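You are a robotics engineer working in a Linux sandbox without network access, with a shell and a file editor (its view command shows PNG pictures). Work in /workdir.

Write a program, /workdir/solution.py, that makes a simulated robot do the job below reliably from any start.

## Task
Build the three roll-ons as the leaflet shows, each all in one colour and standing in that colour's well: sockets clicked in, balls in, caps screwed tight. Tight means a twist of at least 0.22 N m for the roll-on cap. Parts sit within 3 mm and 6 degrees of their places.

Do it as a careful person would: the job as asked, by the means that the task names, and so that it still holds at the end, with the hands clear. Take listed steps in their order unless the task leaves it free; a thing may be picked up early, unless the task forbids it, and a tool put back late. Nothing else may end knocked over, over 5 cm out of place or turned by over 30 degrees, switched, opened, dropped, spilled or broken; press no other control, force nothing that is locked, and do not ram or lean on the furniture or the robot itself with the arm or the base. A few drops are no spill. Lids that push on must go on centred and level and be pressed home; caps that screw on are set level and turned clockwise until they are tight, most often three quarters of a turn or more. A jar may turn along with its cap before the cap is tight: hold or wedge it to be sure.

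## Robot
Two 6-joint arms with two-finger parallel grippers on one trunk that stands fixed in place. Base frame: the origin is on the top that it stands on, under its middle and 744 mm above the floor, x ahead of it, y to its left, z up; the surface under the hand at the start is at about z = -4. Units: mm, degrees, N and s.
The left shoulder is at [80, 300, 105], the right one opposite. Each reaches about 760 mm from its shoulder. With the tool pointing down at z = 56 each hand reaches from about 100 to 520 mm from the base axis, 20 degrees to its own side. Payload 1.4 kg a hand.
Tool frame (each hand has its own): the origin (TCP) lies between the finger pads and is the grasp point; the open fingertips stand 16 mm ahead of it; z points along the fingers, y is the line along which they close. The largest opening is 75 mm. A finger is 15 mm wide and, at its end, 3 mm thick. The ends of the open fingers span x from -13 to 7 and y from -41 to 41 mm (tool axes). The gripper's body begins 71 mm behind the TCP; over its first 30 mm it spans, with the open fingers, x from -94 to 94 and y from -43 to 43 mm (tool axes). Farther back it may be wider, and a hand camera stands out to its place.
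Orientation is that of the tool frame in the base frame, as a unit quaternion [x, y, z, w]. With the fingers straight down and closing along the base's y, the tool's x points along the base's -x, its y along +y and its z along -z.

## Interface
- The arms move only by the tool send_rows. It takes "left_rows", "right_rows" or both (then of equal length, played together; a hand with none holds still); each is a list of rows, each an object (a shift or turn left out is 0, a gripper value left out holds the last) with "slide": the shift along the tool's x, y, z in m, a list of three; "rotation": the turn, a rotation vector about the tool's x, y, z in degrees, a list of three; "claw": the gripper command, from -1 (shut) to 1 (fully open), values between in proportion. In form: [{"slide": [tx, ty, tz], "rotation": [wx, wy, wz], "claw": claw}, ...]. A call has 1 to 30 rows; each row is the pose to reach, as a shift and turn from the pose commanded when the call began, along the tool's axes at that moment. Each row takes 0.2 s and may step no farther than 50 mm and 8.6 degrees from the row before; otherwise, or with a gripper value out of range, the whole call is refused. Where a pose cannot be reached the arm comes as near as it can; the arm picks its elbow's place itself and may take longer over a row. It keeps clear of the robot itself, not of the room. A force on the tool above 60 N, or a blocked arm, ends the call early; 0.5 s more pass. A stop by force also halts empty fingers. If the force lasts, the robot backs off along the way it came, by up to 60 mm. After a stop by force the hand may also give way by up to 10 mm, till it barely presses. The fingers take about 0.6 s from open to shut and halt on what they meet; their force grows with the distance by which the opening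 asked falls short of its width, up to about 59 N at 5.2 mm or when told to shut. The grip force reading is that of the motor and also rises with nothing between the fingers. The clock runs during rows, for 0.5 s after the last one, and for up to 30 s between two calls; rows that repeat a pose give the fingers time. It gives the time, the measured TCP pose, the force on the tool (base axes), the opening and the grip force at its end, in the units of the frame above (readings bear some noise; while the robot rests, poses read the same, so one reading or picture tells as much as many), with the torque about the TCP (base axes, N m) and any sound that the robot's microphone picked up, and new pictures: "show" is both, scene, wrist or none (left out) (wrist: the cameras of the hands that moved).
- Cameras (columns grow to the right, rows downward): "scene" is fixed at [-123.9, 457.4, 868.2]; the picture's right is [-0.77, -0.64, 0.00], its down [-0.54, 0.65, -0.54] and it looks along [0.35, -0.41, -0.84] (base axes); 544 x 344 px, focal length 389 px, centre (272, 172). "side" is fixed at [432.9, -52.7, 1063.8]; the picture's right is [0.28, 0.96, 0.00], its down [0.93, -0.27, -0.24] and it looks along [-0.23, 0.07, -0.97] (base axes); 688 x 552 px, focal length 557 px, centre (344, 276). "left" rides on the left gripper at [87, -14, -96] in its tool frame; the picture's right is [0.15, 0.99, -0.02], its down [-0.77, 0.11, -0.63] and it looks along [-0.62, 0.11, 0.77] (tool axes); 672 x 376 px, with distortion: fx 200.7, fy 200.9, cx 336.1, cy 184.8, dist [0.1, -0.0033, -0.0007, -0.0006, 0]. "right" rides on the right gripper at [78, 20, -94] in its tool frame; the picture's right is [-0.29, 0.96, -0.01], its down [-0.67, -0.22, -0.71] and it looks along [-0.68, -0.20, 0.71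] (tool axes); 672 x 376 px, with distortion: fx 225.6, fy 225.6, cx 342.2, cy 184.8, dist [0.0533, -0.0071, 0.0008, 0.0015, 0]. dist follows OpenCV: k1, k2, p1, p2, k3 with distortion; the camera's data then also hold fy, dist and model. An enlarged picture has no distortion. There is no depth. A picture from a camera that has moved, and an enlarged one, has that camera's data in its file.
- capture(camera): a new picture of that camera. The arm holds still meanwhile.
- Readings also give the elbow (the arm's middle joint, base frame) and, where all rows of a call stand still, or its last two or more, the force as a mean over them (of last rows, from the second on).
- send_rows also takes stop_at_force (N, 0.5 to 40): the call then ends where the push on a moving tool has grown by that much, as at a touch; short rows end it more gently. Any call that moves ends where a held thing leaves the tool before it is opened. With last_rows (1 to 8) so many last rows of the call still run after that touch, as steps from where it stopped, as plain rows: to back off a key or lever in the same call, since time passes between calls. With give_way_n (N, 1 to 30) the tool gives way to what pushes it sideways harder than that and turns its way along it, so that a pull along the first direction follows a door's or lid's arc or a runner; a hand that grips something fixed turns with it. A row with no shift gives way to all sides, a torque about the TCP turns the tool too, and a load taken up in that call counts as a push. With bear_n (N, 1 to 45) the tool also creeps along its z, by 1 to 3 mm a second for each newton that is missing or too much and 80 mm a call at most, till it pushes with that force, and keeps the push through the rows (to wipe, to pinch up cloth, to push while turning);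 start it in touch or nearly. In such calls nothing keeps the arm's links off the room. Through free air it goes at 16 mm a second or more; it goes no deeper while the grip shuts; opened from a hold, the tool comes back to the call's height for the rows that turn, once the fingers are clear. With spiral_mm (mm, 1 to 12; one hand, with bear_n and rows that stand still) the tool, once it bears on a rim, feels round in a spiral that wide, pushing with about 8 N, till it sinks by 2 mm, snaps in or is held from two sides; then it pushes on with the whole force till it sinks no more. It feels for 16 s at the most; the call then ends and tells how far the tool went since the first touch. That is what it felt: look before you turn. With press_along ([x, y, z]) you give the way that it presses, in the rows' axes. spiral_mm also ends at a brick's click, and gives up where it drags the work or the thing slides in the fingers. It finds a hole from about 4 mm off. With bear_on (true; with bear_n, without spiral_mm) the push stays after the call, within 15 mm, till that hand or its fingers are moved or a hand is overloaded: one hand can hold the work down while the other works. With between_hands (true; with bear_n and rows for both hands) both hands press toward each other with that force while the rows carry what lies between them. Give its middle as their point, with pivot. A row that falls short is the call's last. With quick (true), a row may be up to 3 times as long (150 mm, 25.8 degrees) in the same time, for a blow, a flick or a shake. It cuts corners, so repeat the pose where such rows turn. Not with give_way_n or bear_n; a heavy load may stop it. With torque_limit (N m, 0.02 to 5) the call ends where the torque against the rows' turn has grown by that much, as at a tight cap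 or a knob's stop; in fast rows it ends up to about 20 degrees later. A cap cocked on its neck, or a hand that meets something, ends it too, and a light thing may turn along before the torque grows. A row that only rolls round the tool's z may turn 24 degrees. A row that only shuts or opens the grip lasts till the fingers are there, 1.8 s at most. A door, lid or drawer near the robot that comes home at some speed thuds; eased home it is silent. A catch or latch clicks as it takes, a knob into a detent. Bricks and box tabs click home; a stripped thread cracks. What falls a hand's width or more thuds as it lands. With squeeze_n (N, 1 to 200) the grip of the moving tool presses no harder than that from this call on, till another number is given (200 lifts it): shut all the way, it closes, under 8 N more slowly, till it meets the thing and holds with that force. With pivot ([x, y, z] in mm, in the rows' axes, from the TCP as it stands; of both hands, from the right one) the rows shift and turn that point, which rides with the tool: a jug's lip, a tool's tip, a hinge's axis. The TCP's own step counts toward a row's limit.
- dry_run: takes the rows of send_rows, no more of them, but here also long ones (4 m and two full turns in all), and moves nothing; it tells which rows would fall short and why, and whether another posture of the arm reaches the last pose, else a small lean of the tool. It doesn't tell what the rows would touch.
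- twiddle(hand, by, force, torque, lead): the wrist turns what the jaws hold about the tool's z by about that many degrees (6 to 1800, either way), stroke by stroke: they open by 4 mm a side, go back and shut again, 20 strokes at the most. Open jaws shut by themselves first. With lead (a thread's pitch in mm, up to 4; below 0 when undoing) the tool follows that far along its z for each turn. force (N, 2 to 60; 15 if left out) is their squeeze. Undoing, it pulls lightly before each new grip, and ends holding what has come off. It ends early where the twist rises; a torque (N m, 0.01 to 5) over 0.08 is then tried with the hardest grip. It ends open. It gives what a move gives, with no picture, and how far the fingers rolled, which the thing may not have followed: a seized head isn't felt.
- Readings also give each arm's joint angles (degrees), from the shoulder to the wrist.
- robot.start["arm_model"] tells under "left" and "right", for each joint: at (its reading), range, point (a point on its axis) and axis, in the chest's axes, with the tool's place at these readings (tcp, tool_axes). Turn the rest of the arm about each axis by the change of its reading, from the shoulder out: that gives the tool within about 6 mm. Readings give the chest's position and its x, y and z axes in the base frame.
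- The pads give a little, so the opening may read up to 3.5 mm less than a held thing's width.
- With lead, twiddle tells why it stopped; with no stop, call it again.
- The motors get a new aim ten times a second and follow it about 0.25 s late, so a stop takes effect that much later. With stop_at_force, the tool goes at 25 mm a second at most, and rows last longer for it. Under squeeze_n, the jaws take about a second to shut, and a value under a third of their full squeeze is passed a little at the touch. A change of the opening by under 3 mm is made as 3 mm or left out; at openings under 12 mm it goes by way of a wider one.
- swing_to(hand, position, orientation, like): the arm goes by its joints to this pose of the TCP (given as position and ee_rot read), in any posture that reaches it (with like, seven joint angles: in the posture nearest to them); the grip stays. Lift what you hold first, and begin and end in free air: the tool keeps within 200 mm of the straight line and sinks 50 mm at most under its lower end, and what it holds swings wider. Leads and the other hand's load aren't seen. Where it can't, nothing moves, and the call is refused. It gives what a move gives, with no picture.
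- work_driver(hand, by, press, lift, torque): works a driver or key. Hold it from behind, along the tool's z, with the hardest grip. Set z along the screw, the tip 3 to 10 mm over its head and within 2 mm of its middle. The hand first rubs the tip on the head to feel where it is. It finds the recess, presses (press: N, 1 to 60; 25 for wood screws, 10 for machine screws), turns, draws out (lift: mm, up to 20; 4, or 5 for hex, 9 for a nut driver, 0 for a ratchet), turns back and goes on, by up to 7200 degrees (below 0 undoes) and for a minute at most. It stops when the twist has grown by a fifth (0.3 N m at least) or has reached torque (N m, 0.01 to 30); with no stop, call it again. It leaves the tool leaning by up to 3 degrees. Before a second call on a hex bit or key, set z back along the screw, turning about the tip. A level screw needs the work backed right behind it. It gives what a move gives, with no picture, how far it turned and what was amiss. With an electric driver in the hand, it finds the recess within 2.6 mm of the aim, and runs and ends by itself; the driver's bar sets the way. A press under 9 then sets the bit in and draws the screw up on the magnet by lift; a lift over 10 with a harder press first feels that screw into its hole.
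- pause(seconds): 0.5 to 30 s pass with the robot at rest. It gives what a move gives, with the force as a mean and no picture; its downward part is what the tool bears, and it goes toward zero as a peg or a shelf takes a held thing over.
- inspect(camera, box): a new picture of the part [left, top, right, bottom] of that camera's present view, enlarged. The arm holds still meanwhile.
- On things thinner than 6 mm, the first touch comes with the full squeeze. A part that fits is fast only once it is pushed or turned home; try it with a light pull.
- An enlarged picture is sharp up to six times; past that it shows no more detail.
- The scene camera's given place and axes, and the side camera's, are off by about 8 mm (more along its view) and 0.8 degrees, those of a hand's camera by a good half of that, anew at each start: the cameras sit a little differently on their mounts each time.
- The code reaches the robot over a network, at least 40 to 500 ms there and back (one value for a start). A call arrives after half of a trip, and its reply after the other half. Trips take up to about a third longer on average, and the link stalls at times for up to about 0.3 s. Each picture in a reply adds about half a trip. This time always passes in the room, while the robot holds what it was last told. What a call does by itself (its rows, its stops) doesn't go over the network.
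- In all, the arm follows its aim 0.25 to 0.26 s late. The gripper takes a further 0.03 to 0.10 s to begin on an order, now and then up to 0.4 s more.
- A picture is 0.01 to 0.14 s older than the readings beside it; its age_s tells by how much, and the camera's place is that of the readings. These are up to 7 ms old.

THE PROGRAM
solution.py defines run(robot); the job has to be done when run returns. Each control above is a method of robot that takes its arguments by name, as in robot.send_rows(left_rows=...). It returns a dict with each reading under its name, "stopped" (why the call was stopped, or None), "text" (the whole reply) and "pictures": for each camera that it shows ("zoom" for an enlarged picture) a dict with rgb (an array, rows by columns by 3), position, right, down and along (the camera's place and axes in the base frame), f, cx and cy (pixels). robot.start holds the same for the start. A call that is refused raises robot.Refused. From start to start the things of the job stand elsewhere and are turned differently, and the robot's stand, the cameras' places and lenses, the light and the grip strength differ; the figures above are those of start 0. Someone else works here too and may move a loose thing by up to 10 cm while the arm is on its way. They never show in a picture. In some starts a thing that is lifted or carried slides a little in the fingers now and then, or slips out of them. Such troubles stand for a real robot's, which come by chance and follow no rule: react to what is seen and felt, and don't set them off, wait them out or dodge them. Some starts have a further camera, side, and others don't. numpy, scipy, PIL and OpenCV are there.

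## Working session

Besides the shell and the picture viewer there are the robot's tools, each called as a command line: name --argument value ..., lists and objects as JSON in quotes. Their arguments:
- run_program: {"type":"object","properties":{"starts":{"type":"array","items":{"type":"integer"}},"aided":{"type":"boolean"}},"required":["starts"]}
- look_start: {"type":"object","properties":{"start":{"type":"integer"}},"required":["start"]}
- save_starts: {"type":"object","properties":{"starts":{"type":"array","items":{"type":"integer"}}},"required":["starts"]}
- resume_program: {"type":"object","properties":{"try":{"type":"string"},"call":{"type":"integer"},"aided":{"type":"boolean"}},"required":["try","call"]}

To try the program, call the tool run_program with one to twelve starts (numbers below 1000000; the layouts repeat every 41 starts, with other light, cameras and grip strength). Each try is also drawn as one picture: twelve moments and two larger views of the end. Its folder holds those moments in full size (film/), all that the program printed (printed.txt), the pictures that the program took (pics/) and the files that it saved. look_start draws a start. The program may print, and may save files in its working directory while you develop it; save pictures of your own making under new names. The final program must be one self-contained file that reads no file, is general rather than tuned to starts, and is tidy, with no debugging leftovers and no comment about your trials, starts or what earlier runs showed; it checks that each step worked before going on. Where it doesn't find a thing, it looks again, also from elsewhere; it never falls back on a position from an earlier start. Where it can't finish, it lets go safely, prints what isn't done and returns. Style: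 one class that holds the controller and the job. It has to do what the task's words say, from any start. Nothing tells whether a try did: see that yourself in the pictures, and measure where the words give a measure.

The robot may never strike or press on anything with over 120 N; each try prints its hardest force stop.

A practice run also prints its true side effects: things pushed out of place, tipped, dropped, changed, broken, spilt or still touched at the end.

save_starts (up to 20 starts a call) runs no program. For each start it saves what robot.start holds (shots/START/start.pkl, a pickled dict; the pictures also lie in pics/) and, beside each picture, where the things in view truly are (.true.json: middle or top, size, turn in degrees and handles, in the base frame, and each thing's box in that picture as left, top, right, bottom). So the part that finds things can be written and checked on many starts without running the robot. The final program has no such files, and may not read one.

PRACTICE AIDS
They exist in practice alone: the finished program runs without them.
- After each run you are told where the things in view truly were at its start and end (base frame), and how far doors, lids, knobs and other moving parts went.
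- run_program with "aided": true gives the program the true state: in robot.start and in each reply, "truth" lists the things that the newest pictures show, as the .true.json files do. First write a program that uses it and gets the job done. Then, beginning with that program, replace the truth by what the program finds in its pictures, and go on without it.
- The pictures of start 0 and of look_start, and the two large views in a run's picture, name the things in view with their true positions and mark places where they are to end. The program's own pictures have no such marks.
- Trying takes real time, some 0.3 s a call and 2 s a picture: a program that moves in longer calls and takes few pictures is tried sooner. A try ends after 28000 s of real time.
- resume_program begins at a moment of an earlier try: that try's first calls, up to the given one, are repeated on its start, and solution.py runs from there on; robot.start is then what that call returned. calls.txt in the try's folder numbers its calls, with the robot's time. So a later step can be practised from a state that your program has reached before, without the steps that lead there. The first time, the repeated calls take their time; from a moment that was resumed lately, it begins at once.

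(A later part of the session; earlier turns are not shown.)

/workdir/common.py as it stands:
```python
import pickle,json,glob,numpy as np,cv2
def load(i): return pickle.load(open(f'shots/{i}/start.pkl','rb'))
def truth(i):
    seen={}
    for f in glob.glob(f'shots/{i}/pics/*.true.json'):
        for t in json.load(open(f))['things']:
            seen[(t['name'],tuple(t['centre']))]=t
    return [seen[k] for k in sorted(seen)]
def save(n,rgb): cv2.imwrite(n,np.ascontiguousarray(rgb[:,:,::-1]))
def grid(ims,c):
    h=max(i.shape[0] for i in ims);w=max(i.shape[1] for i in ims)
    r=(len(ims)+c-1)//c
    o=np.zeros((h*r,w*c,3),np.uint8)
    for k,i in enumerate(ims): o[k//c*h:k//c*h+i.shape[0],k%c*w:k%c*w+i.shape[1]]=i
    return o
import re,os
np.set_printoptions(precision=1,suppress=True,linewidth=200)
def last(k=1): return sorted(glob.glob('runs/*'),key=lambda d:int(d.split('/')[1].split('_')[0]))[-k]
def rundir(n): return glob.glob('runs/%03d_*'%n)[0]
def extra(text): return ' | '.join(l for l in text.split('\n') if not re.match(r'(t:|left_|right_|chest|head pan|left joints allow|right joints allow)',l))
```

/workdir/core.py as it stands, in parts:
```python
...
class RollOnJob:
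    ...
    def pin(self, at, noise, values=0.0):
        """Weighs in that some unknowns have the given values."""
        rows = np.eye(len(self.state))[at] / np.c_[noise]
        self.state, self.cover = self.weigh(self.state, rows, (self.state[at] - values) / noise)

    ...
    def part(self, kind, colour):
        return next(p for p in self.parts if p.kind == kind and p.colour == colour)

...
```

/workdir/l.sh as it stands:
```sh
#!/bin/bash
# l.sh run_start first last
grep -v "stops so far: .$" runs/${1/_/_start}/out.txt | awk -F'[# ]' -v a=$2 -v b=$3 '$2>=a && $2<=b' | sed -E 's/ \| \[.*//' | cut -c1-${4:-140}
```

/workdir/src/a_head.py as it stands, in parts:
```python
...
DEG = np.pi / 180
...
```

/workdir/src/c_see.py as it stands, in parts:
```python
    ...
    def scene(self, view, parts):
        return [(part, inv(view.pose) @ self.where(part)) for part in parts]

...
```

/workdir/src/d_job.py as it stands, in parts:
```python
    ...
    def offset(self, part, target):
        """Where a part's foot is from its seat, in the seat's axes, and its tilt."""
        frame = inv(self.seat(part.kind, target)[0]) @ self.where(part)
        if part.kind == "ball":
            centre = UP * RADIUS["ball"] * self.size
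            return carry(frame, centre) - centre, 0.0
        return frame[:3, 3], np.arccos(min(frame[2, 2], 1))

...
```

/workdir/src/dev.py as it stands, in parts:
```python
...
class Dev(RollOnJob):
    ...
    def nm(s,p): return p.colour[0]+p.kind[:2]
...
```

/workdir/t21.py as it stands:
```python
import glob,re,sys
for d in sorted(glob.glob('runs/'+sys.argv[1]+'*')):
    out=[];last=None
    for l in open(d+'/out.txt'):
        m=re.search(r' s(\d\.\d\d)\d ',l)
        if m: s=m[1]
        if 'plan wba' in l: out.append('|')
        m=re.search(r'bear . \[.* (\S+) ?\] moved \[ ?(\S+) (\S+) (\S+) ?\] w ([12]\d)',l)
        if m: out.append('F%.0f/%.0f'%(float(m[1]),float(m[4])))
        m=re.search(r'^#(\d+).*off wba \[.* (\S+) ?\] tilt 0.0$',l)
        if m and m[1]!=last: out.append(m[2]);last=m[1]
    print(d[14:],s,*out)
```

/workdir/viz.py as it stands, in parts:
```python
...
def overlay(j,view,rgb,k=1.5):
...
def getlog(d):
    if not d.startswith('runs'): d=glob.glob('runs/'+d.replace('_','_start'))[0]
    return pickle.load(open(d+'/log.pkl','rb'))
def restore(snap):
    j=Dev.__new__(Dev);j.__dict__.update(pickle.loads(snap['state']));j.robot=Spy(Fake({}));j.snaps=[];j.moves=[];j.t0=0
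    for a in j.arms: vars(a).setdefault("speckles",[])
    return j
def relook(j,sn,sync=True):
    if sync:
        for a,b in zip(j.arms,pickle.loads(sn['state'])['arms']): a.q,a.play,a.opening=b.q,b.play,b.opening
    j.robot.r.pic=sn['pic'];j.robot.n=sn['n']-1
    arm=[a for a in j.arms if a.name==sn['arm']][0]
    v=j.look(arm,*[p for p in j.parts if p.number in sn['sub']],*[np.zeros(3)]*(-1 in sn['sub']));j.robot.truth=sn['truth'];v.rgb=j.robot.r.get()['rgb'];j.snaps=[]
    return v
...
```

```bash
cd /workdir && sed -n 346,660p src/d_job.py; cat src/e_run.py src/dev.py src/m0.py
```

```text
            offsets = self.push(arm, q, point, -UP * force)
            aim = q + arm.bias + offsets * min(1, 18.5 * DEG / np.abs(offsets).max())
            stopped = self.attempt(self.command, arm, list(np.linspace(arm.aim_q, aim, 4)[1:]))
            if stopped or "snap" in self.heard:
                break

    def release(self, arm, retreat):
        """Stops pushing, opens the fingers and moves the tool to the pose retreat(tool)."""
        self.relax(arm)
        self.grip(arm, arm.opening + 16)
        self.follow(arm, self.line(arm, retreat(self.where(arm))))

    def check_seat(self, arm, part):
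        """Looks at how a part sits on what takes it, and notes whether it is home."""
        self.check_place(arm, part, self.middle(part), part, part.on)
        if not self.is_set(part, part.on):
            raise RuntimeError("it sits askew")
        self.pin(part.at[[0, 1, 3, 4]], [0.3, 0.3, 0.4 * DEG, 0.4 * DEG])
        if part.kind != "cap" and self.offset(part, part.on)[0][2] < FITS[part.kind].proud:
            part.home = True
            self.pin(part.at[2:3], [0.3])

    def set_down(self, arm, part, target):
        """Sets the held part on what takes it."""
        fit, above = FITS[part.kind], self.line_up(arm, part, target)
        height = 12 if part.kind == "ball" else (fit.rest - fit.seat) * self.size - 3
        self.follow(arm, self.line(arm, above(height), 4), free=False)
        self.check_hold(arm)
        if self.offset(part, target)[0][2] > height + 9:
            raise RuntimeError("it does not go on")

    def drive(self, arm, part, target):
        """Starts a set cap on its thread or presses a set socket in, if the grip allows.
        All but a started cap are then let go."""
        fit, self.heard = FITS[part.kind], ""
        if part.kind == "cap" and not part.plan.loose:
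            self.twist(arm, self.where(target), -fit.sweep - 10 * DEG, PITCH, free=False,
                       load=(self.middle(part), -UP * fit.push))
            self.relax(arm)
            self.lift_roll_on(arm, part)
            return
        if part.kind == "socket" and not part.plan.loose:
            goal = self.fitting_pose(arm, part, self.seat(part.kind, target)[0], 0,
                                     self.where(arm)[:3, :3])
            self.bear(arm, self.solve_near(arm, goal), self.middle(part),
                      np.r_[10, 20, 28:fit.push + 1:6.5])
        self.put_on(part, target, "snap" in self.heard)
        self.release(arm, lambda tool: raised(tool, 45))
        self.check_seat(arm, part)

    def put_back(self, arm):
        """Sets the held part down where a part was taken from."""
        part = self.held(arm)
        handle, room, best = self.stack(part)[-1], self.obstacles(), Record(merit=-np.inf)
        rise = (inv(self.where(part)) @ self.where(handle))[2, 3]
        for kind, frame in self.vacant:
            if (kind == "ball") == (part.kind == "ball") and all(
                    norm((self.middle(p) - frame[:3, 3])[:2]) > 52 * self.size
                    for p in self.placed("table")):
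                merit, roll = self.best_roll(arm, handle, raised(frame, rise), handle.plan.take[0],
                                             20, room)
                if merit > best.merit:
                    best = Record(merit=merit, roll=roll, place=frame[:3, 3])
        if best.merit == -np.inf:
            raise RuntimeError("there is no room to put it down")
        attitude = self.attitude(arm, best.place, handle.plan.take[0], best.roll)
        goal = self.fitting_pose(arm, part, pose(place=best.place), 0, attitude)
        self.travel(arm, self.solve_near(arm, raised(goal, 12)))
        self.follow(arm, self.line(arm, raised(goal, -2), 4), free=False)
        self.put(part, "table", pose(place=best.place), (3, 3, 0.5), 0.3)
        self.release(arm, lambda tool: raised(tool, 45))

    def press_ball(self, ball):
        """Presses a ball into its socket with the fingertips."""
        arm, tool = self.ball_press(ball)
        tool = pose(place=-self.middle(ball)) @ tool

        def above(height):
            return pose(place=self.middle(ball) + UP * height) @ tool
        self.park(self.other(arm))
        self.travel(arm, self.solve_near(arm, above(16)))
        for forces in ((9, 19, 29), (12, 26, 37, 46), (15, 35, 48, 56)):
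            self.grip(arm, 22 * self.size, squeeze_n=200)
            for height in (6, 4):
                self.check_place(arm, ball, self.middle(ball), ball, ball.on)
                self.settle(arm, above(height), 1.0)
            self.follow(arm, self.line(arm, above(-2), 4), free=False)
            self.bear(arm, self.solve_near(arm, above(-5)), self.middle(ball), forces)
            self.release(arm, lambda _: above(18))
            self.check_seat(arm, ball)
            if ball.home:
                return
        raise RuntimeError("it does not go in")

    # ---- Screwing ----

    def twist(self, arm, frame, angle, lead, **options):
        """Screws the tool along a frame's z, by an angle or as far as it can. Gives the angle."""
        tool, path, done = self.where(arm), [], 0.0
        for step in np.linspace(0, angle, int(abs(angle) / (5.5 * DEG)) + 2)[1:]:
            q = self.solve(arm, screwed(tool, frame, step, lead))
            if q is None or abs(q[5]) > 112 * DEG:
                break
            path, done = path + [q], step
        if path:
            self.follow(arm, path, **options)
        return done

    def lift_roll_on(self, arm, cap):
        """Lifts a cap that is started on its thread, and makes sure that the bottle comes too."""
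        bottle = self.part("bottle", cap.colour)
        base, stood = bottle.on, self.where(bottle)
        self.follow(arm, self.line(arm, raised(self.where(arm), 34), 6), free=False)
        self.check_hold(arm)
        view, frame = self.photograph(arm, (bottle, cap)), self.where(cap)
        if_left = self.agreement(view, cap.colour)
        forward = unit(np.cross(self.where(arm)[:3, 1], frame[:3, 2]))
        frame[:3, :2] = np.c_[forward, np.cross(frame[:3, 2], forward)]
        height = FITS["cap"].seat if cap.home else FITS["cap"].rest - 2
        self.put(bottle, arm, backed(frame, height * self.size), (1.5, 1.5, 2), 2)
        self.put(cap, bottle, frame, (0.2, 0.2, 1.5), 0.3)
        if self.agreement(view, cap.colour) < if_left:
            self.put(cap, arm, frame, (1.5, 1.5, 1.5), 3)
            self.put(bottle, base, stood, (0.5, 0.5, 0.5), 0.5)
            cap.threaded = cap.home = False
            raise RuntimeError("the thread has not caught")
        cap.threaded, bottle.home = True, False
        self.look(arm, bottle, cap)

    def hand_over(self, arm, bottle):
        """Lets the other hand grip the bottle of a roll-on that is held by its cap."""
        helper, (frame, hold) = self.other(arm), self.meeting(arm, bottle)
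        self.park(helper)
        self.travel(arm, self.solve_near(arm, frame @ inv(self.where(bottle)) @ self.where(arm)))
        self.doubt(bottle.at, (1.5, 0.2, 1.5, DEG, 3 * DEG, DEG))
        self.check_hold(arm)
        self.look(arm, *self.stack(bottle))
        self.travel(helper, self.solve_near(helper, backed(self.where(bottle) @ hold, 60)), 72)
        self.doubt(helper.base_at, (3, 3, 2, 0.4 * DEG, 0.4 * DEG, 0))
        self.look(helper, *self.stack(bottle))
        self.settle(helper, backed(self.where(bottle) @ hold, 55), 5, 1)
        self.close_on(helper, bottle, lambda: self.where(bottle) @ hold)
        self.put(bottle, helper, self.where(bottle), (1, 1, 1), 2)

    def regrip(self, arm, cap, lean, roll):
        """Takes a new grip on the cap of the roll-on that the other hand holds."""
        def rolled():
            local = inv(self.where(cap)) @ self.where(arm)
            return np.arctan2(-local[0, 1], local[1, 1])
        self.relax(arm)
        self.grip(arm, self.width(cap) + 20)
        self.doubt(cap.on.at, (1.5, 0.5, 1.5, DEG, 3 * DEG, DEG))
        if not self.settle(arm, self.where(cap) @ self.grip_on("cap", 0, rolled()), 5, 0):
            self.look(arm, cap.on, cap)
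            self.follow(arm, self.line(arm, self.where(cap) @ self.grip_on("cap", 0, rolled())))
        self.twist(arm, self.where(cap), roll - rolled(), 0)
        grip = self.grip_on("cap", lean, rolled())
        self.check_hold(cap.on.on)
        self.close_on(arm, cap, lambda: self.where(cap) @ grip)

    def twist_between(self, arm, bottle):
        """The twist on the cap, as the mean of what both arms feel."""
        axis, middle = self.where(bottle)[:3, 2], self.middle(bottle)
        felt = [(hand.torque + np.cross(self.where(hand)[:3, 3] - middle, hand.force) / 1000) @ axis
                for hand in (arm, self.other(arm))]
        return (felt[0] - felt[1]) / 2

    def turn_left(self, cap):
        """How far a cap has yet to be turned, judged by its height on the held bottle."""
        self.doubt(cap.at[2], 1.0)
        self.look(cap.on.on, cap.on, cap)
        return max(self.offset(cap, cap.on)[0][2] / PITCH * 2 * np.pi, 0)

    def turn_home(self, arm, bottle):
        """Turns a cap by small steps; says whether it got tight within the wrist's range. Where
        the pads slip, the twist stays a little lower for many steps."""
        firm = 0
        while self.twist(arm, self.where(bottle), -4 * DEG, 0, free=False):
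            felt = self.twist_between(arm, bottle)
            firm += felt > 0.65 * TIGHT
            if firm >= (2 if felt > TIGHT else 9):
                return True
        return False

    def tighten(self, arm, cap):
        """Screws a cap down in strokes, and the last bit by small steps till it is tight."""
        def stroke():
            self.twist(arm, self.where(bottle), 35 * DEG - left, PITCH, free=False,
                       torque_limit=2 * TIGHT)
        bottle, left = cap.on, self.turn_left(cap)
        for _ in range(7):
            self.regrip(arm, cap, 0, min(left / 2 + 50 * DEG, 130 * DEG))
            first = arm.q[5]
            if left > 45 * DEG:
                self.attempt(stroke)
            tight = left - abs(arm.q[5] - first) < 45 * DEG and self.turn_home(arm, bottle)
            self.state[cap.at[2]] -= min(abs(arm.q[5] - first), left) / (2 * np.pi) * PITCH
            left = self.turn_left(cap)
            if tight and left / (2 * np.pi) * PITCH < FITS["cap"].proud:
                cap.home = True
                return
        raise RuntimeError("the cap does not get tight")

    def finish(self, cap):
        """A bottle spins in its well, so the other hand holds it while its cap is screwed tight.
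        Then the roll-on goes back into the well."""
        arm, bottle = cap.plan.arm, cap.on
        if not cap.home:
            if bottle.on is arm:
                self.hand_over(arm, bottle)
            self.tighten(arm, cap)
        self.take_back(cap)
        self.set_down(arm, bottle, self.part("well", cap.colour))
        self.drive(arm, bottle, self.part("well", cap.colour))

    def take_back(self, cap):
        arm, bottle = cap.plan.arm, cap.on
        if bottle.on is not arm:
            self.regrip(arm, cap, cap.plan.lean, 0)
            self.put(bottle, arm, self.where(bottle), (1, 1, 1), 2)
            self.release(self.other(arm), lambda tool: backed(tool, 60))

    # ---- The job ----

    def subject(self, kind, colour):
        """The part for a step. Any ball will do that is not in another socket."""
        if kind != "ball":
            return self.part(kind, colour)
        socket = self.part("socket", colour)
        return max((p for p in self.parts if p.kind == "ball"
                    and (p.on is socket or p.on not in self.parts)),
                   key=lambda p: (p.on is socket, p.on in self.arms, self.is_found(p)))

    def advance(self, kind, colour):
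        """Does the next thing that a step needs, from whatever state it is in."""
        part, target = self.subject(kind, colour), self.part(FITS[kind].on, colour)
        bottle, cap = self.part("bottle", colour), self.part("cap", colour)
        if cap.threaded:
            part, target = cap, bottle
        for any_colour in COLOURS:
            self.find(self.part("well", any_colour))
        self.find(bottle, self.part("well", colour))
        self.find(part, target)
        if part.kind == "ball" and part.on is target:
            self.press_ball(part)
            return
        is_set = part.on is target and (part is cap or self.is_set(part, target))
        if (bottle if cap.threaded else part).on not in self.arms:
            part.plan = self.plan(part, target)
            self.take(part)
            if cap.threaded:
                self.lift_roll_on(cap.on, cap)
            elif is_set:
                self.look(part.on, part, target)
            else:
                self.lift(part.on, part)
        if not cap.threaded:
            if not is_set:
                self.set_down(part.on, part, target)
            self.drive(part.on, part, target)
        if cap.threaded:
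            self.finish(cap)

    def recover(self):
        """After a mishap: notes what has left the fingers, and frees the hands that are empty."""
        for arm in self.arms:
            part = self.held(arm)
            if part and arm.opening < self.width(part) - 9:
                self.lose(part)
            if self.held(arm):
                self.relax(arm)
            elif any(norm(self.middle(p) - self.where(arm)[:3, 3]) < 45 for p in self.placed()):
                retreat = backed if self.held(self.other(arm)) else raised
                self.release(arm, lambda tool: retreat(tool, 45))

    def empty_hands(self):
        for arm in self.arms:
            if self.held(arm):
                handle = self.stack(self.held(arm))[-1]
                if handle.threaded:
                    self.take_back(handle)
                self.put_back(handle.plan.arm)

    def attempt(self, action, *arguments):
        """Runs an action and gives what went wrong, if anything did."""
        try:
            action(*arguments)
        except (RuntimeError, self.robot.Refused) as trouble:
            return str(trouble)
        return None

    def run(self):
        steps, tries, troubles = list(product(FITS, COLOURS)), Counter(), {}
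        self.attempt(self.survey)
        while True:
            undone = [step for step in steps if not self.subject(*step).home]
            stuck = {colour for kind, colour in undone if tries[kind, colour] >= TRIES}
            step = next((step for step in undone if step[1] not in stuck), None)
            if step is None:
                break
            tries[step] += 1
            troubles[step] = self.attempt(self.advance, *step)
            if troubles[step]:
                self.attempt(self.recover)
                if tries[step] >= TRIES:
                    self.attempt(self.empty_hands)
        for arm in self.arms:
            self.attempt(self.park, arm)
        for kind, colour in undone:
            print(f"Not done: the {kind} of the {colour} roll-on.", troubles.get((kind, colour)) or "")

def run(robot):
    RollOnJob(robot).run()

import pickle, time, traceback, re, copy
np.set_printoptions(precision=1,suppress=True,linewidth=220)
class Spy:
    def __init__(s,robot): s.r=robot;s.start=robot.start;s.Refused=robot.Refused;s.n=0;s.t=0;s.truth=robot.start.get('truth');s.pic=None;s.out=[];s.calls=[];s.errs=0
    def __getattr__(s,name):
        def call(**k):
            r=getattr(s.r,name)(**k);s.n+=1;s.t=r.get('t',s.t)
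            if r.get('pictures'):
                s.truth=r.get('truth');p=dict(list(r['pictures'].values())[0]);p['rgb']=cv2.imencode('.png',p['rgb'])[1];s.pic=p
            else:
                x=' | '.join(l for l in r['text'].split('\n') if not re.match(r'(t:|stops so|left_|right_|chest|head pan|left joints allow|right joints allow)',l))
                if x: s.out.append(f'#{s.n} {s.t} TEXT {x}')
            return r
        return call
class Dev(RollOnJob):
    def __init__(s,robot):
        super().__init__(Spy(robot));s.snaps=[];s.t0=time.time();s.moves=[]
    def say(s,*a): s.robot.out.append(f'#{s.robot.n} {s.robot.t} '+re.sub(' +',' ',' '.join(str(x) for x in a)))
    def dump(s): 
        d={k:v for k,v in s.__dict__.items() if k not in('robot','snaps','t0','moves','heard','views')}
        for a in s.arms: a.view=Record(**{k:v for k,v in vars(a.view).items() if k in('pose','lens','warp','focal','corner')})
        return pickle.dumps(d)
    def mark(s,tag): s.snaps.append(dict(k='mark',n=s.robot.n,tag=tag,state=s.dump()));s.say('MARK',tag,'real',int(time.time()-s.t0),'cpu',int(time.process_time()))
    def nm(s,p): return p.colour[0]+p.kind[:2]
    def look(s,arm,*sub):
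        st=s.dump();t=time.process_time();was={p.number:(p.on,s.middle(p) if p in s.placed() else None) for p in s.parts}
        s.robot.gap='';v=super().look(arm,*sub)
        s.snaps.append(dict(k='look',n=s.robot.n,state=st,arm=arm.name,sub=[getattr(p,'number',-1) for p in sub],pic=s.robot.pic,truth=s.robot.truth,after=s.state.copy()))
        def d(p):
            if was[p.number][1] is None: return '+'
            if p.first_eye is not None: return '?%.0f'%norm(s.middle(p)-was[p.number][1])
            m=norm(s.middle(p)-was[p.number][1]);return '(%.0f)'%m if m>2 else ''
        s.say('look',arm.name[0],'f%d'%v.focal,' '.join(s.nm(p)+d(p) for p in s.parts if p.seen),*['UNSEEN '+s.nm(p) for p in sub if not getattr(p,'seen',1)],s.robot.gap,'|',s.state[arm.rest_at[:3]],'s%.3f'%s.size,'%.1fs'%(time.process_time()-t))
        return v
    def plan(s,part,*a,**k):
        p=super().plan(part,*a,**k)
        if p: s.say('plan',s.nm(part),p.arm.name,'%.1f'%p.merit,np.array(p.take)/DEG,'lean %d'%round(p.lean/DEG),'LOOSE'*p.loose)
        return p
    def offset(s,part,target):
        o=super().offset(part,target);a=part.on if part.on in s.arms else None
        s.say('  off',s.nm(part),o[0],'tilt %.1f'%(o[1]/DEG),*(('F',a.force,'w',a.opening) if a else ()));return o
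    def follow(s,arm,path,*a,**k):
        q0=arm.q.copy();super().follow(arm,path,*a,**k)
        s.moves.append(dict(n=s.robot.n,arm=arm.name,q0=q0,goal=path[-1],q=arm.q.copy(),aim=arm.aim_q.copy(),way=arm.way.copy(),free=k.get('free',True),err=(s.forward(arm,arm.q)[0]-s.forward(arm,path[-1])[0])[:3,3]))
    def attempt(s,action,*a):
        if action.__name__=='advance': s.mark(a[1][0]+a[0][:2])
        t=super().attempt(action,*a)
        if t:
            s.say('ERR',action.__name__,t);s.robot.errs+=1
            if s.robot.errs>8 or time.time()-s.t0>2400: raise SystemError('too many errors')
        if action.__name__=='survey': s.report()
        return t
    def loosen(s,p,far):
        super().loosen(p,far);s.say('  loosen',s.nm(p),'held'*(p.on in s.arms),'%.1f'%far)
    def has_moved(s,arm,scene,members,fit):
        if scene[members[0]][0].on is arm:
            g=np.concatenate([t.far*misses(carry(scene[i][1],t.points*s.size),t.planes)[0] for i,t in zip(members,fit.traces)]);s.robot.gap='gap%.2f'%np.percentile(abs(g),60)
        return super().has_moved(arm,scene,members,fit)
    def agreement(s,v,c):
        t=super().agreement(v,c);s.say('  agree %.3f'%t);return t
    def twist_between(s,arm,b):
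        t=super().twist_between(arm,b);s.say('  tq %.2f'%t);return t
    def twist(s,arm,f,angle,*a,**k):
        d=super().twist(arm,f,angle,*a,**k)
        if abs(angle)>5*DEG: s.say('  twist %d of %d'%(d/DEG,angle/DEG),arm.force)
        return d
    def bear(s,arm,q,p,forces):
        t0=s.where(arm);super().bear(arm,q,p,forces);s.say('  bear',arm.name[0],arm.force,'moved',(s.where(arm)-t0)[:3,3],'w',arm.opening)
    def ball_press(s,b):
        a,t=super().ball_press(b);s.say('press',a.name,'lean %d'%(np.arccos(min(1,-t[2,2]))/DEG+.5));return a,t
    def close_on(s,arm,part,goal):
        f=super().close_on(arm,part,goal);s.say('  grip',s.nm(part),'%.1f'%(arm.opening-s.width(part)));return f
    def report(s):
        for a in s.arms:
            sd=np.sqrt(abs(np.diag(s.cover)));s.say(a.name,'base',s.state[a.base_at[:3]],s.state[a.base_at[3:5]]/DEG,'off',s.state[a.joints_at[0]]/DEG,'play*10',s.state[a.joints_at[3]]/DEG*10,'mount',s.state[a.mount_at[:3]],'+-',sd[a.mount_at[:3]],'drag*10',a.drag/DEG*10)
        s.say('table %.1f size %.3f'%(s.table,s.size),*[f'{s.nm(p)}{s.middle(p).round().astype(int)}' for p in s.placed()])
    def true(s,part):
        n={'bottle':'roll-on bottle','socket':'ball socket','cap':'roll-on cap','ball':'roller ball','well':'marble holder'}[part.kind];m=s.middle(part)
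        c=[t for t in s.robot.truth or [] if t['name']==n]
        if c:
            t=min(c,key=lambda t:norm(t['centre']-m));return (s.nm(part),t['centre'],t['yaw'],t['tilt'])
def run(robot):
    if 'STATE' in globals():
        import base64,zlib
        job=Dev.__new__(Dev);job.__dict__.update(pickle.loads(zlib.decompress(base64.b64decode(STATE))));job.robot=Spy(robot);job.robot.n=N0;job.snaps=[];job.moves=[];job.t0=time.time();job.heard=''
    else: job=Dev(robot)
    try: main(job)
    except Exception: job.say(traceback.format_exc()[-900:])
    finally:
        job.mark('end')
        open('out.txt','w').write('\n'.join(job.robot.out)+'\n');pickle.dump((job.snaps,job.moves),open('log.pkl','wb'))
def main(s):
    s.run();s.report();s.say('DONE' if all(p.home for p in s.parts[3:]) else 'NOT DONE')
```

```bash
cd /workdir && for d in runs/026*; do grep -h "agree" $d/out.txt | awk '{printf "%s ", $NF} END{print ""}'; done; python3 t21.py 026 | tail -45 | cut -c1-160; ./l.sh 026_87 540 575 150
```

```text
0.968 0.989 0.973 0.986 0.969 0.988 
0.950 0.968 0.951 0.979 0.953 0.981 
0.977 0.987 0.950 0.976 0.951 0.977 
0.937 0.961 0.943 0.974 0.951 0.977 
0.937 0.973 0.970 0.990 0.966 0.987 
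0.935 0.960 0.951 0.977 0.952 0.977 
0.966 0.988 0.945 0.973 0.969 0.989 
0.961 0.981 0.944 0.974 0.958 0.979 
0.951 0.970 0.967 0.987 0.946 0.973 
0.946 0.966 0.940 0.964 0.958 0.979 
0.966 0.989 0.961 0.981 0.952 0.972 
0.961 0.980 0.951 0.976 0.955 0.981 0.963 0.990 
1043 0.94 | 4.2 F23/-9 6. F36/-18 -0.5 | 5. F24/-9 4.2 F39/-16 -0. | 1.
2011 1.01 | 5.5 F22/-17 -0.8 | 6.2 F24/-16 -0.8 | 5.2 F24/-14 -0.8
30 0.91 | 3. F25/-10 -0.5 | 6.6 F24/-14 -0.5 | 5.7 F24/-12 -0.5
31 0.98 | 3.7 F25/-14 -0.5 | 4.2 F24/-15 -0.5 | 6.5 F22/-13 -0.5
32 0.95 | 4.2 F24/-12 -0.8 | 4.5 F1/-5 -0.8 | 5.7 F25/-12 -0.5
33 0.98 | 5.5 F23/-16 -0.5 | 4.7 F24/-12 -0.5 | 7.2 F24/-15 -0.
34 0.88 | 6.2 F23/-15 -0.3 | 6.7 F23/-14 0.5 | 7. F26/-12 -0.8
35 0.98 | 4.7 F22/-12 -0.5 | 6. 6.5 F36/-19 -0.5 | 5.2 4.7 F38/-22 -0.8
36 0.90 | 5.9 F27/-8 6. F36/-17 3.5 F48/-17 -0. | 5.5 F24/-13 5.9 F35/-24 0.2 | 7.7 F26/-9 6.7 F39/-21 -0.
38 0.87 | 3.7 F25/-15 -0.5 | 6.6 F26/-13 -0.5 | 3.5 F26/-11 -0.5
49 1.00 | 4.5 F23/-14 -1. | 5. F26/-13 -0. | 6.2 F26/-12 -0.5
87 0.99 | 5.3 F26/-9 2.7 F40/-15 -0.5 | 5.5 F24/-9 3. F37/-20 -0.5 | 6. F24/-8 3.5 F35/-17 0.2
#543 864.3  loosen gbo held 1.0
#543 864.3 look r f423 pwe gwe bwe pbo gbo bbo bso pca gca bca gap0.50
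#543 864.3  off gbo [-1.3 -2.2 31.1] tilt 1.6 F [2.7 2.5 0.8] w 48.3
#548 868.9 look r f420 pwe gwe bwe pbo gbo bbo bso pca gca bca gap0.11
#548 868.9  off gbo [ 0.7 0.6 26.4] tilt 0.1 F [ 0.5 0.2 -0.4] w 48.3
#553 873.6 look r f427 pwe gwe bwe pbo gbo bbo bso pca gca bca gap0.13
#553 873.6  off gbo [-0.7 0.5 23.1] tilt 0.2 F [3.2 0.9 0.2] w 48.3
#554 876.4  off gbo [ 1.2 0.8 -0.3] tilt 0.1 F [2. 1.3 2.6] w 48.3
#558 880.7 look r f938 gwe bwe gbo(8) bbo bso gca(9)
#558 880.7  off gbo [ 2.6 1.5 -6.8] tilt 2.4
#558 880.7 ERR advance it sits askew
#558 880.7 MARK gbo real 1059 cpu 61
#558 880.7 plan gca left 52.0 [ 8. -15.] lean 8 LOOSE
#562 891.2  loosen gwe 7.5
#562 891.2 look l f235 pwe(3) gwe(3) pbo(3) gbo(4) pca(3) gca(4)
#565 894.7  loosen gwe 6.7
#565 894.7 look l f569 pwe gwe pbo gbo(5) pca gca(5)
#569 900.3  grip gca -1.0
#571 902.3  agree 0.955
#571 902.3  agree 0.981
#572 902.3 look l f562 pwe pbo gbo pca gca gap0.19
#574 905.9 look l f462 pwe gwe pbo gbo pca gca gap0.10
#574 905.9  off gbo [-0.3 -0.8 30. ] tilt 0.7 F [-2.2 2.2 -2. ] w 48.6
```

```bash
cd /workdir && export OMP_NUM_THREADS=1; grep -il "crack" runs/*/out.txt | head; grep -hE "not to be seen|has been moved" runs/02[2-6]*/out.txt | sed -E 's/^#[0-9]+ [0-9.]+ //' | sort | uniq -c; grep -hoE "heard: .*" runs/02[4-6]*/out.txt | sed -E 's/ \|.*//' | sort | uniq -c; cat sh.py | head -30; python3 sh.py 026_87 558 562
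```

```text
     12 ERR advance something has been moved
      3 ERR advance the blue well is not to be seen
      1 ERR advance the green bottle is not to be seen
      2 ERR advance the green socket is not to be seen
      2 ERR advance the green well is not to be seen
      1 ERR advance the pink bottle is not to be seen
      1 ERR advance the pink cap is not to be seen
      1 ERR advance the pink socket is not to be seen
      2 ERR advance the pink well is not to be seen
    107 heard: snap
# sh.py run n n n ... : re-run those looks from their logged states and show overlays
from viz import *; import sys
want=list(map(int,sys.argv[2:]));ims=[]
for s in getlog(sys.argv[1])[0]:
    if s['k']=='look' and s['n'] in want:
        j=restore(s);v=relook(j,s);print(j.robot.out[-1]);rgb=np.uint8(255*(v.rgb/255.)**0.7)
        im=overlay(j,v,rgb,1.0 if len(want)>2 else 1.4);cv2.putText(im,str(s['n']),(5,20),0,0.7,(0,255,255),2);ims.append(im)
save('tmp/a.png',grid(ims,min(len(ims),2 if len(ims)<5 else 3)))
#558 0 look r f938 gwe bwe gbo(8) bbo bso gca(9) | [-0. 0.2 0. ] s0.997 0.2s
#562 0 look l f235 pwe(3) gwe(3) pbo(3) gbo(4) pca(3) gca(4) | [0.1 0. 1. ] s0.997 0.6s
```

View /workdir/tmp/a.png

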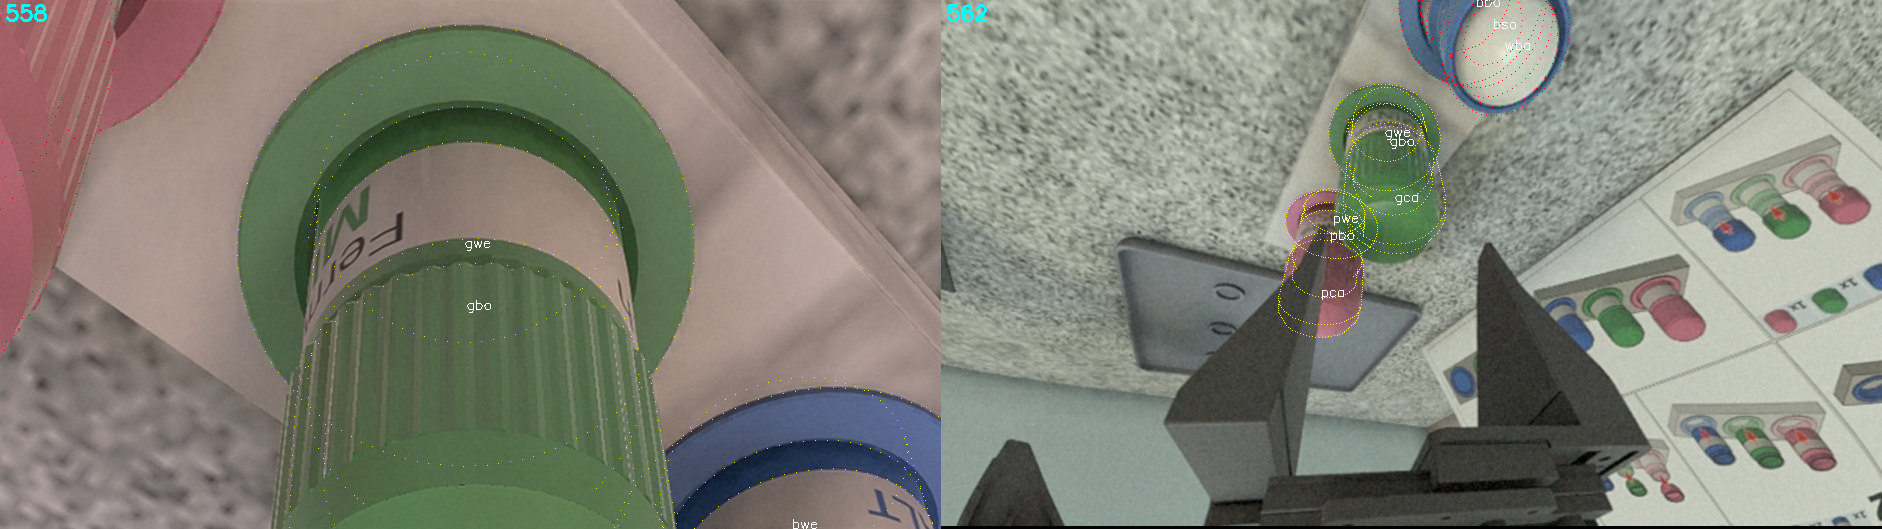

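```bash
cd /workdir && export OMP_NUM_THREADS=1; cat viz.py | head -60; cat > t24.py <<'E'
from viz import *
for s in getlog('026_87')[0]:
    if s['k']=='look' and s['n']==558:
        j=restore(s);v=relook(j,s);b=j.part('bottle','green');j.offset(b,b.on);print(j.robot.out[-1],np.sqrt(np.diag(j.cover)[b.at[:3]]), 'cap', j.state[j.part('cap','green').at[:3]],np.sqrt(np.diag(j.cover)[j.part('cap','green').at[:3]]))
        j.pin(b.at[2:3],[0.3]);j.offset(b,b.on);print(j.robot.out[-1])
E
python3 t24.py
# distribution of seat checks of bottles (not held)
grep -hE "off .bo \[[^]]*\] tilt [0-9.]+$" runs/02[4-6]*/out.txt | sed -E 's/.*\[ *([-0-9.]+) +([-0-9.]+) +([-0-9.]+) *\] tilt (.*)/\1 \2 \3 \4/' | python3 -c "
import sys,numpy as np
a=np.array([list(map(float,l.split())) for l in sys.stdin]);print(len(a))
print(np.percentile(np.hypot(a[:,0],a[:,1]),[50,90,99,100]),np.percentile(a[:,2],[0,1,5,50,95,99,100]),np.percentile(a[:,3],[50,90,99,100]))"
```

```text
from common import *
from devcore import *
def overlay(j,view,rgb,k=1.5):
    im=cv2.resize(rgb,None,fx=k,fy=k,interpolation=cv2.INTER_CUBIC)
    for part,frame in j.scene(view,j.placed()):
        if frame[2,3]<20: continue
        eye=inv(frame)[:3,3]
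        own,_,_=outline(SHAPES[part.kind],eye/j.size,2)
        px=j.project(view,carry(frame,own*j.size))
        for p in px:
            if abs(p).max()<2000: cv2.circle(im,tuple(int(round(v)) for v in (p+0.5)*k-0.5),1 if k>1.6 else 0,(255,255,0) if part.seen else (255,0,0),-1)
        c=px.mean(0)
        if abs(c).max()<2000: cv2.putText(im,j.nm(part),tuple(int(v) for v in c*k),0,0.45,(255,255,255),1)
    return im
class Fake:
    Refused=KeyError
    def __init__(s,start): s.start=start;s.pic=None
    def get(s):
        p=dict(s.pic);p['rgb']=cv2.imdecode(p['rgb'],1);return p
    def capture(s,camera): return dict(pictures={camera:s.get()},text='')
    def inspect(s,camera,box): return dict(pictures={'zoom':s.get()},text='')
def getlog(d):
    if not d.startswith('runs'): d=glob.glob('runs/'+d.replace('_','_start'))[0]
    return pickle.load(open(d+'/log.pkl','rb'))
def restore(snap):
    j=Dev.__new__(Dev);j.__dict__.update(pickle.loads(snap['state']));j.robot=Spy(Fake({}));j.snaps=[];j.moves=[];j.t0=0
    for a in j.arms: vars(a).setdefault("speckles",[])
    return j
def relook(j,sn,sync=True):
    if sync:
        for a,b in zip(j.arms,pickle.loads(sn['state'])['arms']): a.q,a.play,a.opening=b.q,b.play,b.opening
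    j.robot.r.pic=sn['pic'];j.robot.n=sn['n']-1
    arm=[a for a in j.arms if a.name==sn['arm']][0]
    v=j.look(arm,*[p for p in j.parts if p.number in sn['sub']],*[np.zeros(3)]*(-1 in sn['sub']));j.robot.truth=sn['truth'];v.rgb=j.robot.r.get()['rgb'];j.snaps=[]
    return v
def key(p): return (getattr(p.on,'name',None) or getattr(p.on,'number',p.on),p.lie.tobytes())
def replay(j,snaps,each=None):
    """replays looks in order, copying grasp/release events from the log"""
    prev=None
    for sn in snaps:
        if sn['k']!='look': continue
        d=pickle.loads(sn['state']);now={p.number:key(p) for p in d['parts']}
        for a,b in zip(j.arms,d['arms']): a.q,a.play,a.opening=b.q,b.play,b.opening
        for p,o in zip(j.parts,d['parts']):
            on=now[p.number][0]
            if prev and prev[p.number]!=now[p.number] and on not in('table',None):
                p.on=[x for x in j.arms+j.parts if getattr(x,'name',None)==on or getattr(x,'number',None)==on][0];p.lie=o.lie;p.first_eye=None
                j.forget(p.at,np.sqrt(abs(d['cover'][p.at,p.at])),d['state'][p.at])
            elif p.on in j.arms: j.doubt(p.at,(1,0.1,1,0.5*DEG,2*DEG,0.5*DEG))
        prev=now;v=relook(j,sn,False)
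        if each: each(j,v,sn)
#558 0  off gbo [ 2.6 1.5 -6.8] tilt 2.4 [0.2 0.2 0.4] cap [ 0.1 -0.   0.1] [0.  0.  0.1]
#558 0  off gbo [ 0.8 -0.2 -2.4] tilt 2.7
433
[0.5        0.80622577 1.09413292 3.0016662 ] [-6.8   -1.168 -0.6   -0.3    0.3    0.6    1.   ] [0.2 0.4 0.7 2.4]
```

```bash
cd /workdir && export OMP_NUM_THREADS=1; cat > t24.py <<'E'
from viz import *
for s in getlog('026_87')[0]:
    if s['k']=='look' and s['n']==558:
        j=restore(s)
        m=j.match
        def mm(view,scene,members,reach,tilt=3*DEG):
            f=m(view,scene,members,reach,tilt);print([j.nm(scene[i][0]) for i in members],'%.1f'%reach,'q%.2f'%f.quality,f.due,getattr(f,'shift',None));return f
        j.match=mm
        ab=j.absorb
        def aa(arm,prior,traces,w):
            c=ab(arm,prior,traces,w);b=j.part('bottle','green');print('abs',[(j.nm(t.part),len(t.points)) for t in traces],j.state[b.at[:3]],j.state[arm.rest_at[:3]]);return c
        j.absorb=aa
        v=relook(j,s);save('tmp/a.png',overlay(j,v,np.uint8(255*(v.rgb/255.)**0.7),2.2))
E
python3 t24.py
```

```text
['gbo', 'gca'] 12.2 q0.86 102.0 [ 0.3 -3.3  7.2]
['gwe'] 2.5 q0.98 100.0 [-0.1  0.1  0.2]
['bwe', 'bbo', 'bso'] 2.6 q1.00 62.0 [-1.4  1.9 -2.2]
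abs [('gbo', 66), ('gca', 35), ('gwe', 100), ('bwe', 32), ('bbo', 30), ('bso', 0)] [ 2.8  1.6 -7.2] [-0.   0.2  0. ]
abs [('gbo', 66), ('gca', 35), ('gwe', 100), ('bwe', 32), ('bbo', 30), ('bso', 0)] [ 2.8  1.7 -7.2] [-0.   0.2  0. ]
abs [('gwe', 100), ('gbo', 68), ('gca', 36), ('bwe', 33), ('bbo', 30), ('bso', 0)] [ 2.6  1.5 -6.8] [-0.   0.2  0. ]
```

View /workdir/tmp/a.png

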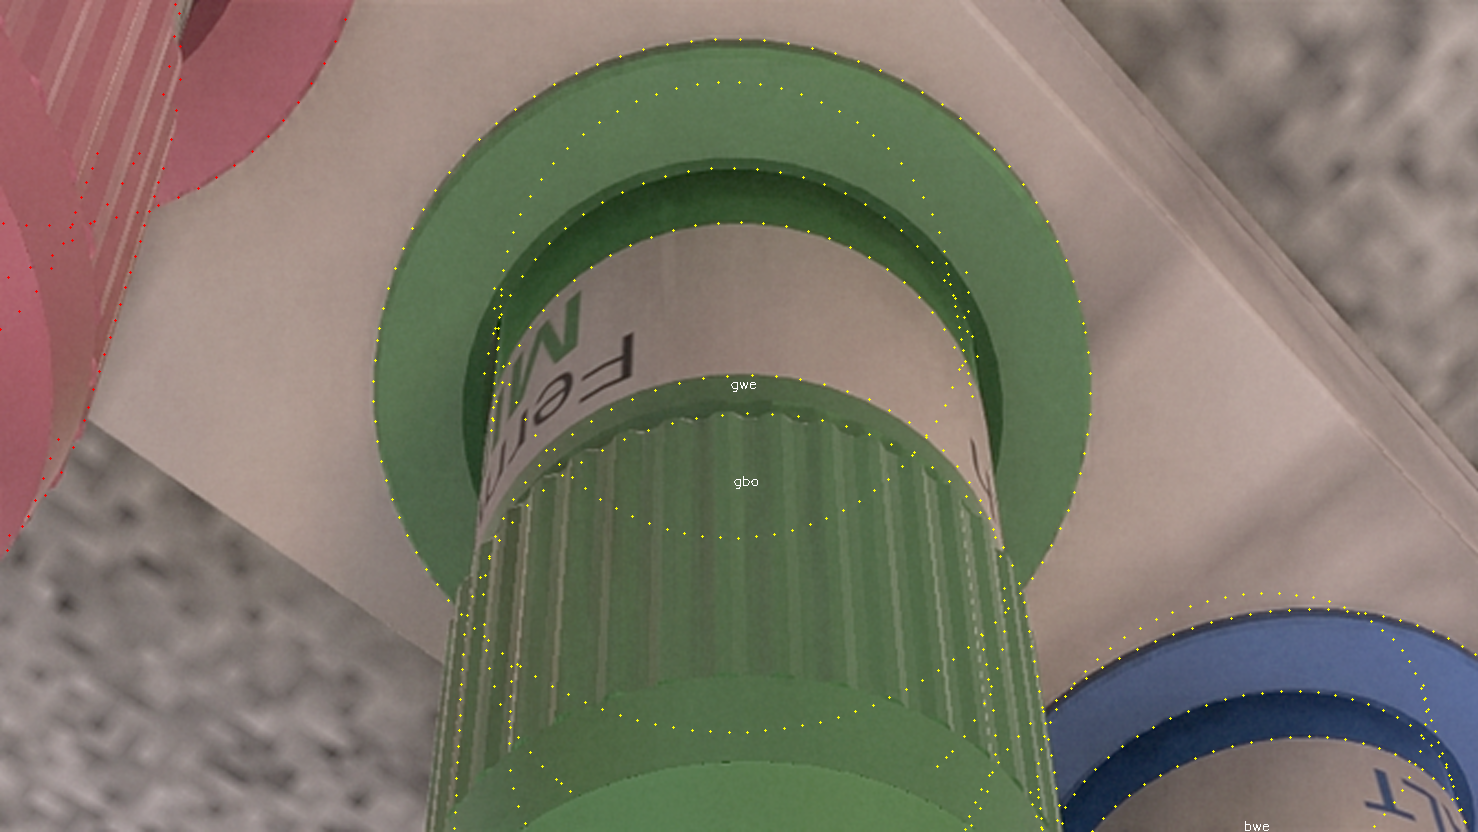

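```bash
cd /workdir && for d in runs/0{19,20,21,22,23,24,25,26}*; do awk -v d=${d#runs/} '/MARK/{m=$4} /ERR advance (something has|the .* not to be seen)/{ $2="";$3="";$4=""; print d, "step", m, $0}' $d/out.txt; done | cut -c1-110
```

```text
021_start1 step gbo #79    the green bottle is not to be seen
021_start1 step gbo #99    the green bottle is not to be seen
021_start1 step gba #344    something has been moved
021_start1 step gba #359    something has been moved
021_start1 step gba #392    the white ball is not to be seen
021_start1 step gba #406    the green well is not to be seen
021_start1 step bba #464    the white ball is not to be seen
021_start1 step bba #519    the white ball is not to be seen
021_start1 step pca #654    the pink well is not to be seen
021_start1 step pbo #679    the pink well is not to be seen
021_start1 step pbo #704    the pink well is not to be seen
021_start1 step pbo #729    the pink well is not to be seen
021_start1 step pbo #754    the pink well is not to be seen
021_start1 step pbo #779    the pink well is not to be seen
021_start1 step pbo #804    the pink well is not to be seen
021_start28 step bso #261    the blue well is not to be seen
021_start28 step pba #571    the white ball is not to be seen
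022_start1 step pba #263    the pink well is not to be seen
022_start22 step gso #144    the green socket is not to be seen
022_start28 step bbo #81    something has been moved
023_start11 step bca #674    the blue well is not to be seen
023_start22 step gso #141    the green socket is not to be seen
023_start22 step bca #772    the blue well is not to be seen
023_start26 step gca #477    the green well is not to be seen
023_start29 step pbo #47    something has been moved
023_start29 step gca #421    the green well is not to be seen
023_start3 step bca #558    the blue well is not to be seen
023_start39 step pbo #37    something has been moved
023_start39 step pca #337    the pink well is not to be seen
024_start44 step gbo #55    something has been moved
024_start44 step pba #166    something has been moved
024_start52 step pca #416    the pink bottle is not to be seen
024_start52 step pbo #432    something has been moved
024_start67 step gbo #69    something has been moved
024_start80 step bbo #88    something has been moved
024_start9 step pso #122    the pink socket is not to be seen
025_start13 step gba #271    something has been moved
025_start16 step gbo #59    the green bottle is not to be seen
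025_start18 step pbo #41    something has been moved
025_start18 step pba #181    something has been moved
026_start31 step pca #274    the pink cap is not to be seen
026_start34 step pso #111    something has been moved
```

```bash
cd /workdir && ./l.sh 024_52 405 440 140; ./l.sh 023_26 470 490 140
```

```text
#405 669.9  loosen pbo held 1.9
#405 669.9 look l f462 pbo pca gap0.79
#407 675.3 look l f500 pbo pca gap0.06
#410 682.8 look r f537 pwe UNSEEN pbo UNSEEN pca
#412 685.8 look r f362 pwe UNSEEN pbo UNSEEN pca
#413 685.8 look r f236
#415 688.8 look r f660 pwe UNSEEN pbo
#416 688.8 look r f236 pwe
#416 688.8 ERR advance the pink bottle is not to be seen
#420 696.4 MARK pbo real 762 cpu 53
#423 703.1 look l f494 pbo pca gap0.08
#425 709.1 look r f543 pwe UNSEEN pbo UNSEEN pca
#428 713.5 look r f364 pwe UNSEEN pbo UNSEEN pca
#429 713.5 look r f236 pwe
#431 716.5 look r f674 pwe UNSEEN pbo
#432 716.5  loosen pbo held 9.0
#432 716.5 look r f236 pwe pbo(9) pca(9)
#432 716.5 ERR advance something has been moved
#436 724.0 MARK pbo real 838 cpu 55
#439 730.9  loosen pbo held 9.2
#439 730.9 look l f455 pbo(9) pca(9) gap1.08
#470 861.9 look l f744 UNSEEN gca
#473 870.8  loosen gca held 1.2
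#473 870.8 look l f438 pwe pbo pca gca UNSEEN gwe UNSEEN gbo UNSEEN gso UNSEEN wba gap0.80
#474 870.8 look l f243 pwe bwe pbo bbo bso wba pca gca gap0.28
#476 874.1 look l f1170 pwe pbo pca UNSEEN gwe
#477 874.1 look l f243 pwe bwe pbo bbo bso wba pca gca gap0.18
#477 874.1 ERR advance the green well is not to be seen
#478 877.1 MARK gca real 1236 cpu 73
#480 880.6 look l f243 pwe bwe pbo bbo bso wba pca gca gap0.27
#482 883.6 look l f243 bwe bbo bso wba gca gap0.43
#484 887.0 look l f243 gca bca gap0.36
#486 892.1  loosen gca held 3.8
#486 892.1 look l f243 pwe?75 pbo(75) pca(75) gca(4) gap1.17
#488 895.1  loosen gca held 3.6
#488 895.1 look l f243 pwe(3) pbo(3) pca(3) gca(4) gap2.12
#490 900.4  loosen gca held 6.1
#490 900.4  loosen bwe 12.6
#490 900.4 look l f243 pwe bwe(15) pbo bbo(15) bso(15) wba(15) pca gca(9) gap1.17
```

```bash
cd /workdir && for d in runs/02{4,5,6}*; do awk -v d=${d#runs/} 'BEGIN{printf "%s:",d} / grip /{k=0} / look /{k++} /loosen .* held/{ if(k>=1 && $NF>2.5) printf " %s%s=%s",$4,$1,$NF } END{print ""}' $d/out.txt; done | sed 's/start//' | cut -c1-170; awk 'length>100' core.py | wc -l
```

```text
024_0:
024_10:
024_4:
024_44: wba#259=3.7
024_52: pbo#432=9.0 pbo#439=9.2 pbo#441=9.7 pbo#449=9.0 gbo#576=5.0
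024_6: bca#512=3.6
024_63:
024_67:
024_7: pbo#398=2.7 bbo#588=4.8
024_70:
024_80:
024_9: bca#520=4.4
025_12: wba#198=4.2
025_13: wba#314=3.2
025_14: bca#607=5.0
025_15: bbo#534=2.6
025_16:
025_17:
025_18:
025_20: gca#411=3.2
025_23: bbo#523=2.8
025_24: bca#518=4.2
025_25:
025_27:
026_1043:
026_2011:
026_30: wba#210=2.7
026_31:
026_32:
026_33:
026_34:
026_35:
026_36:
026_38:
026_49: bbo#547=9.8
026_87: pbo#369=2.9
12
```

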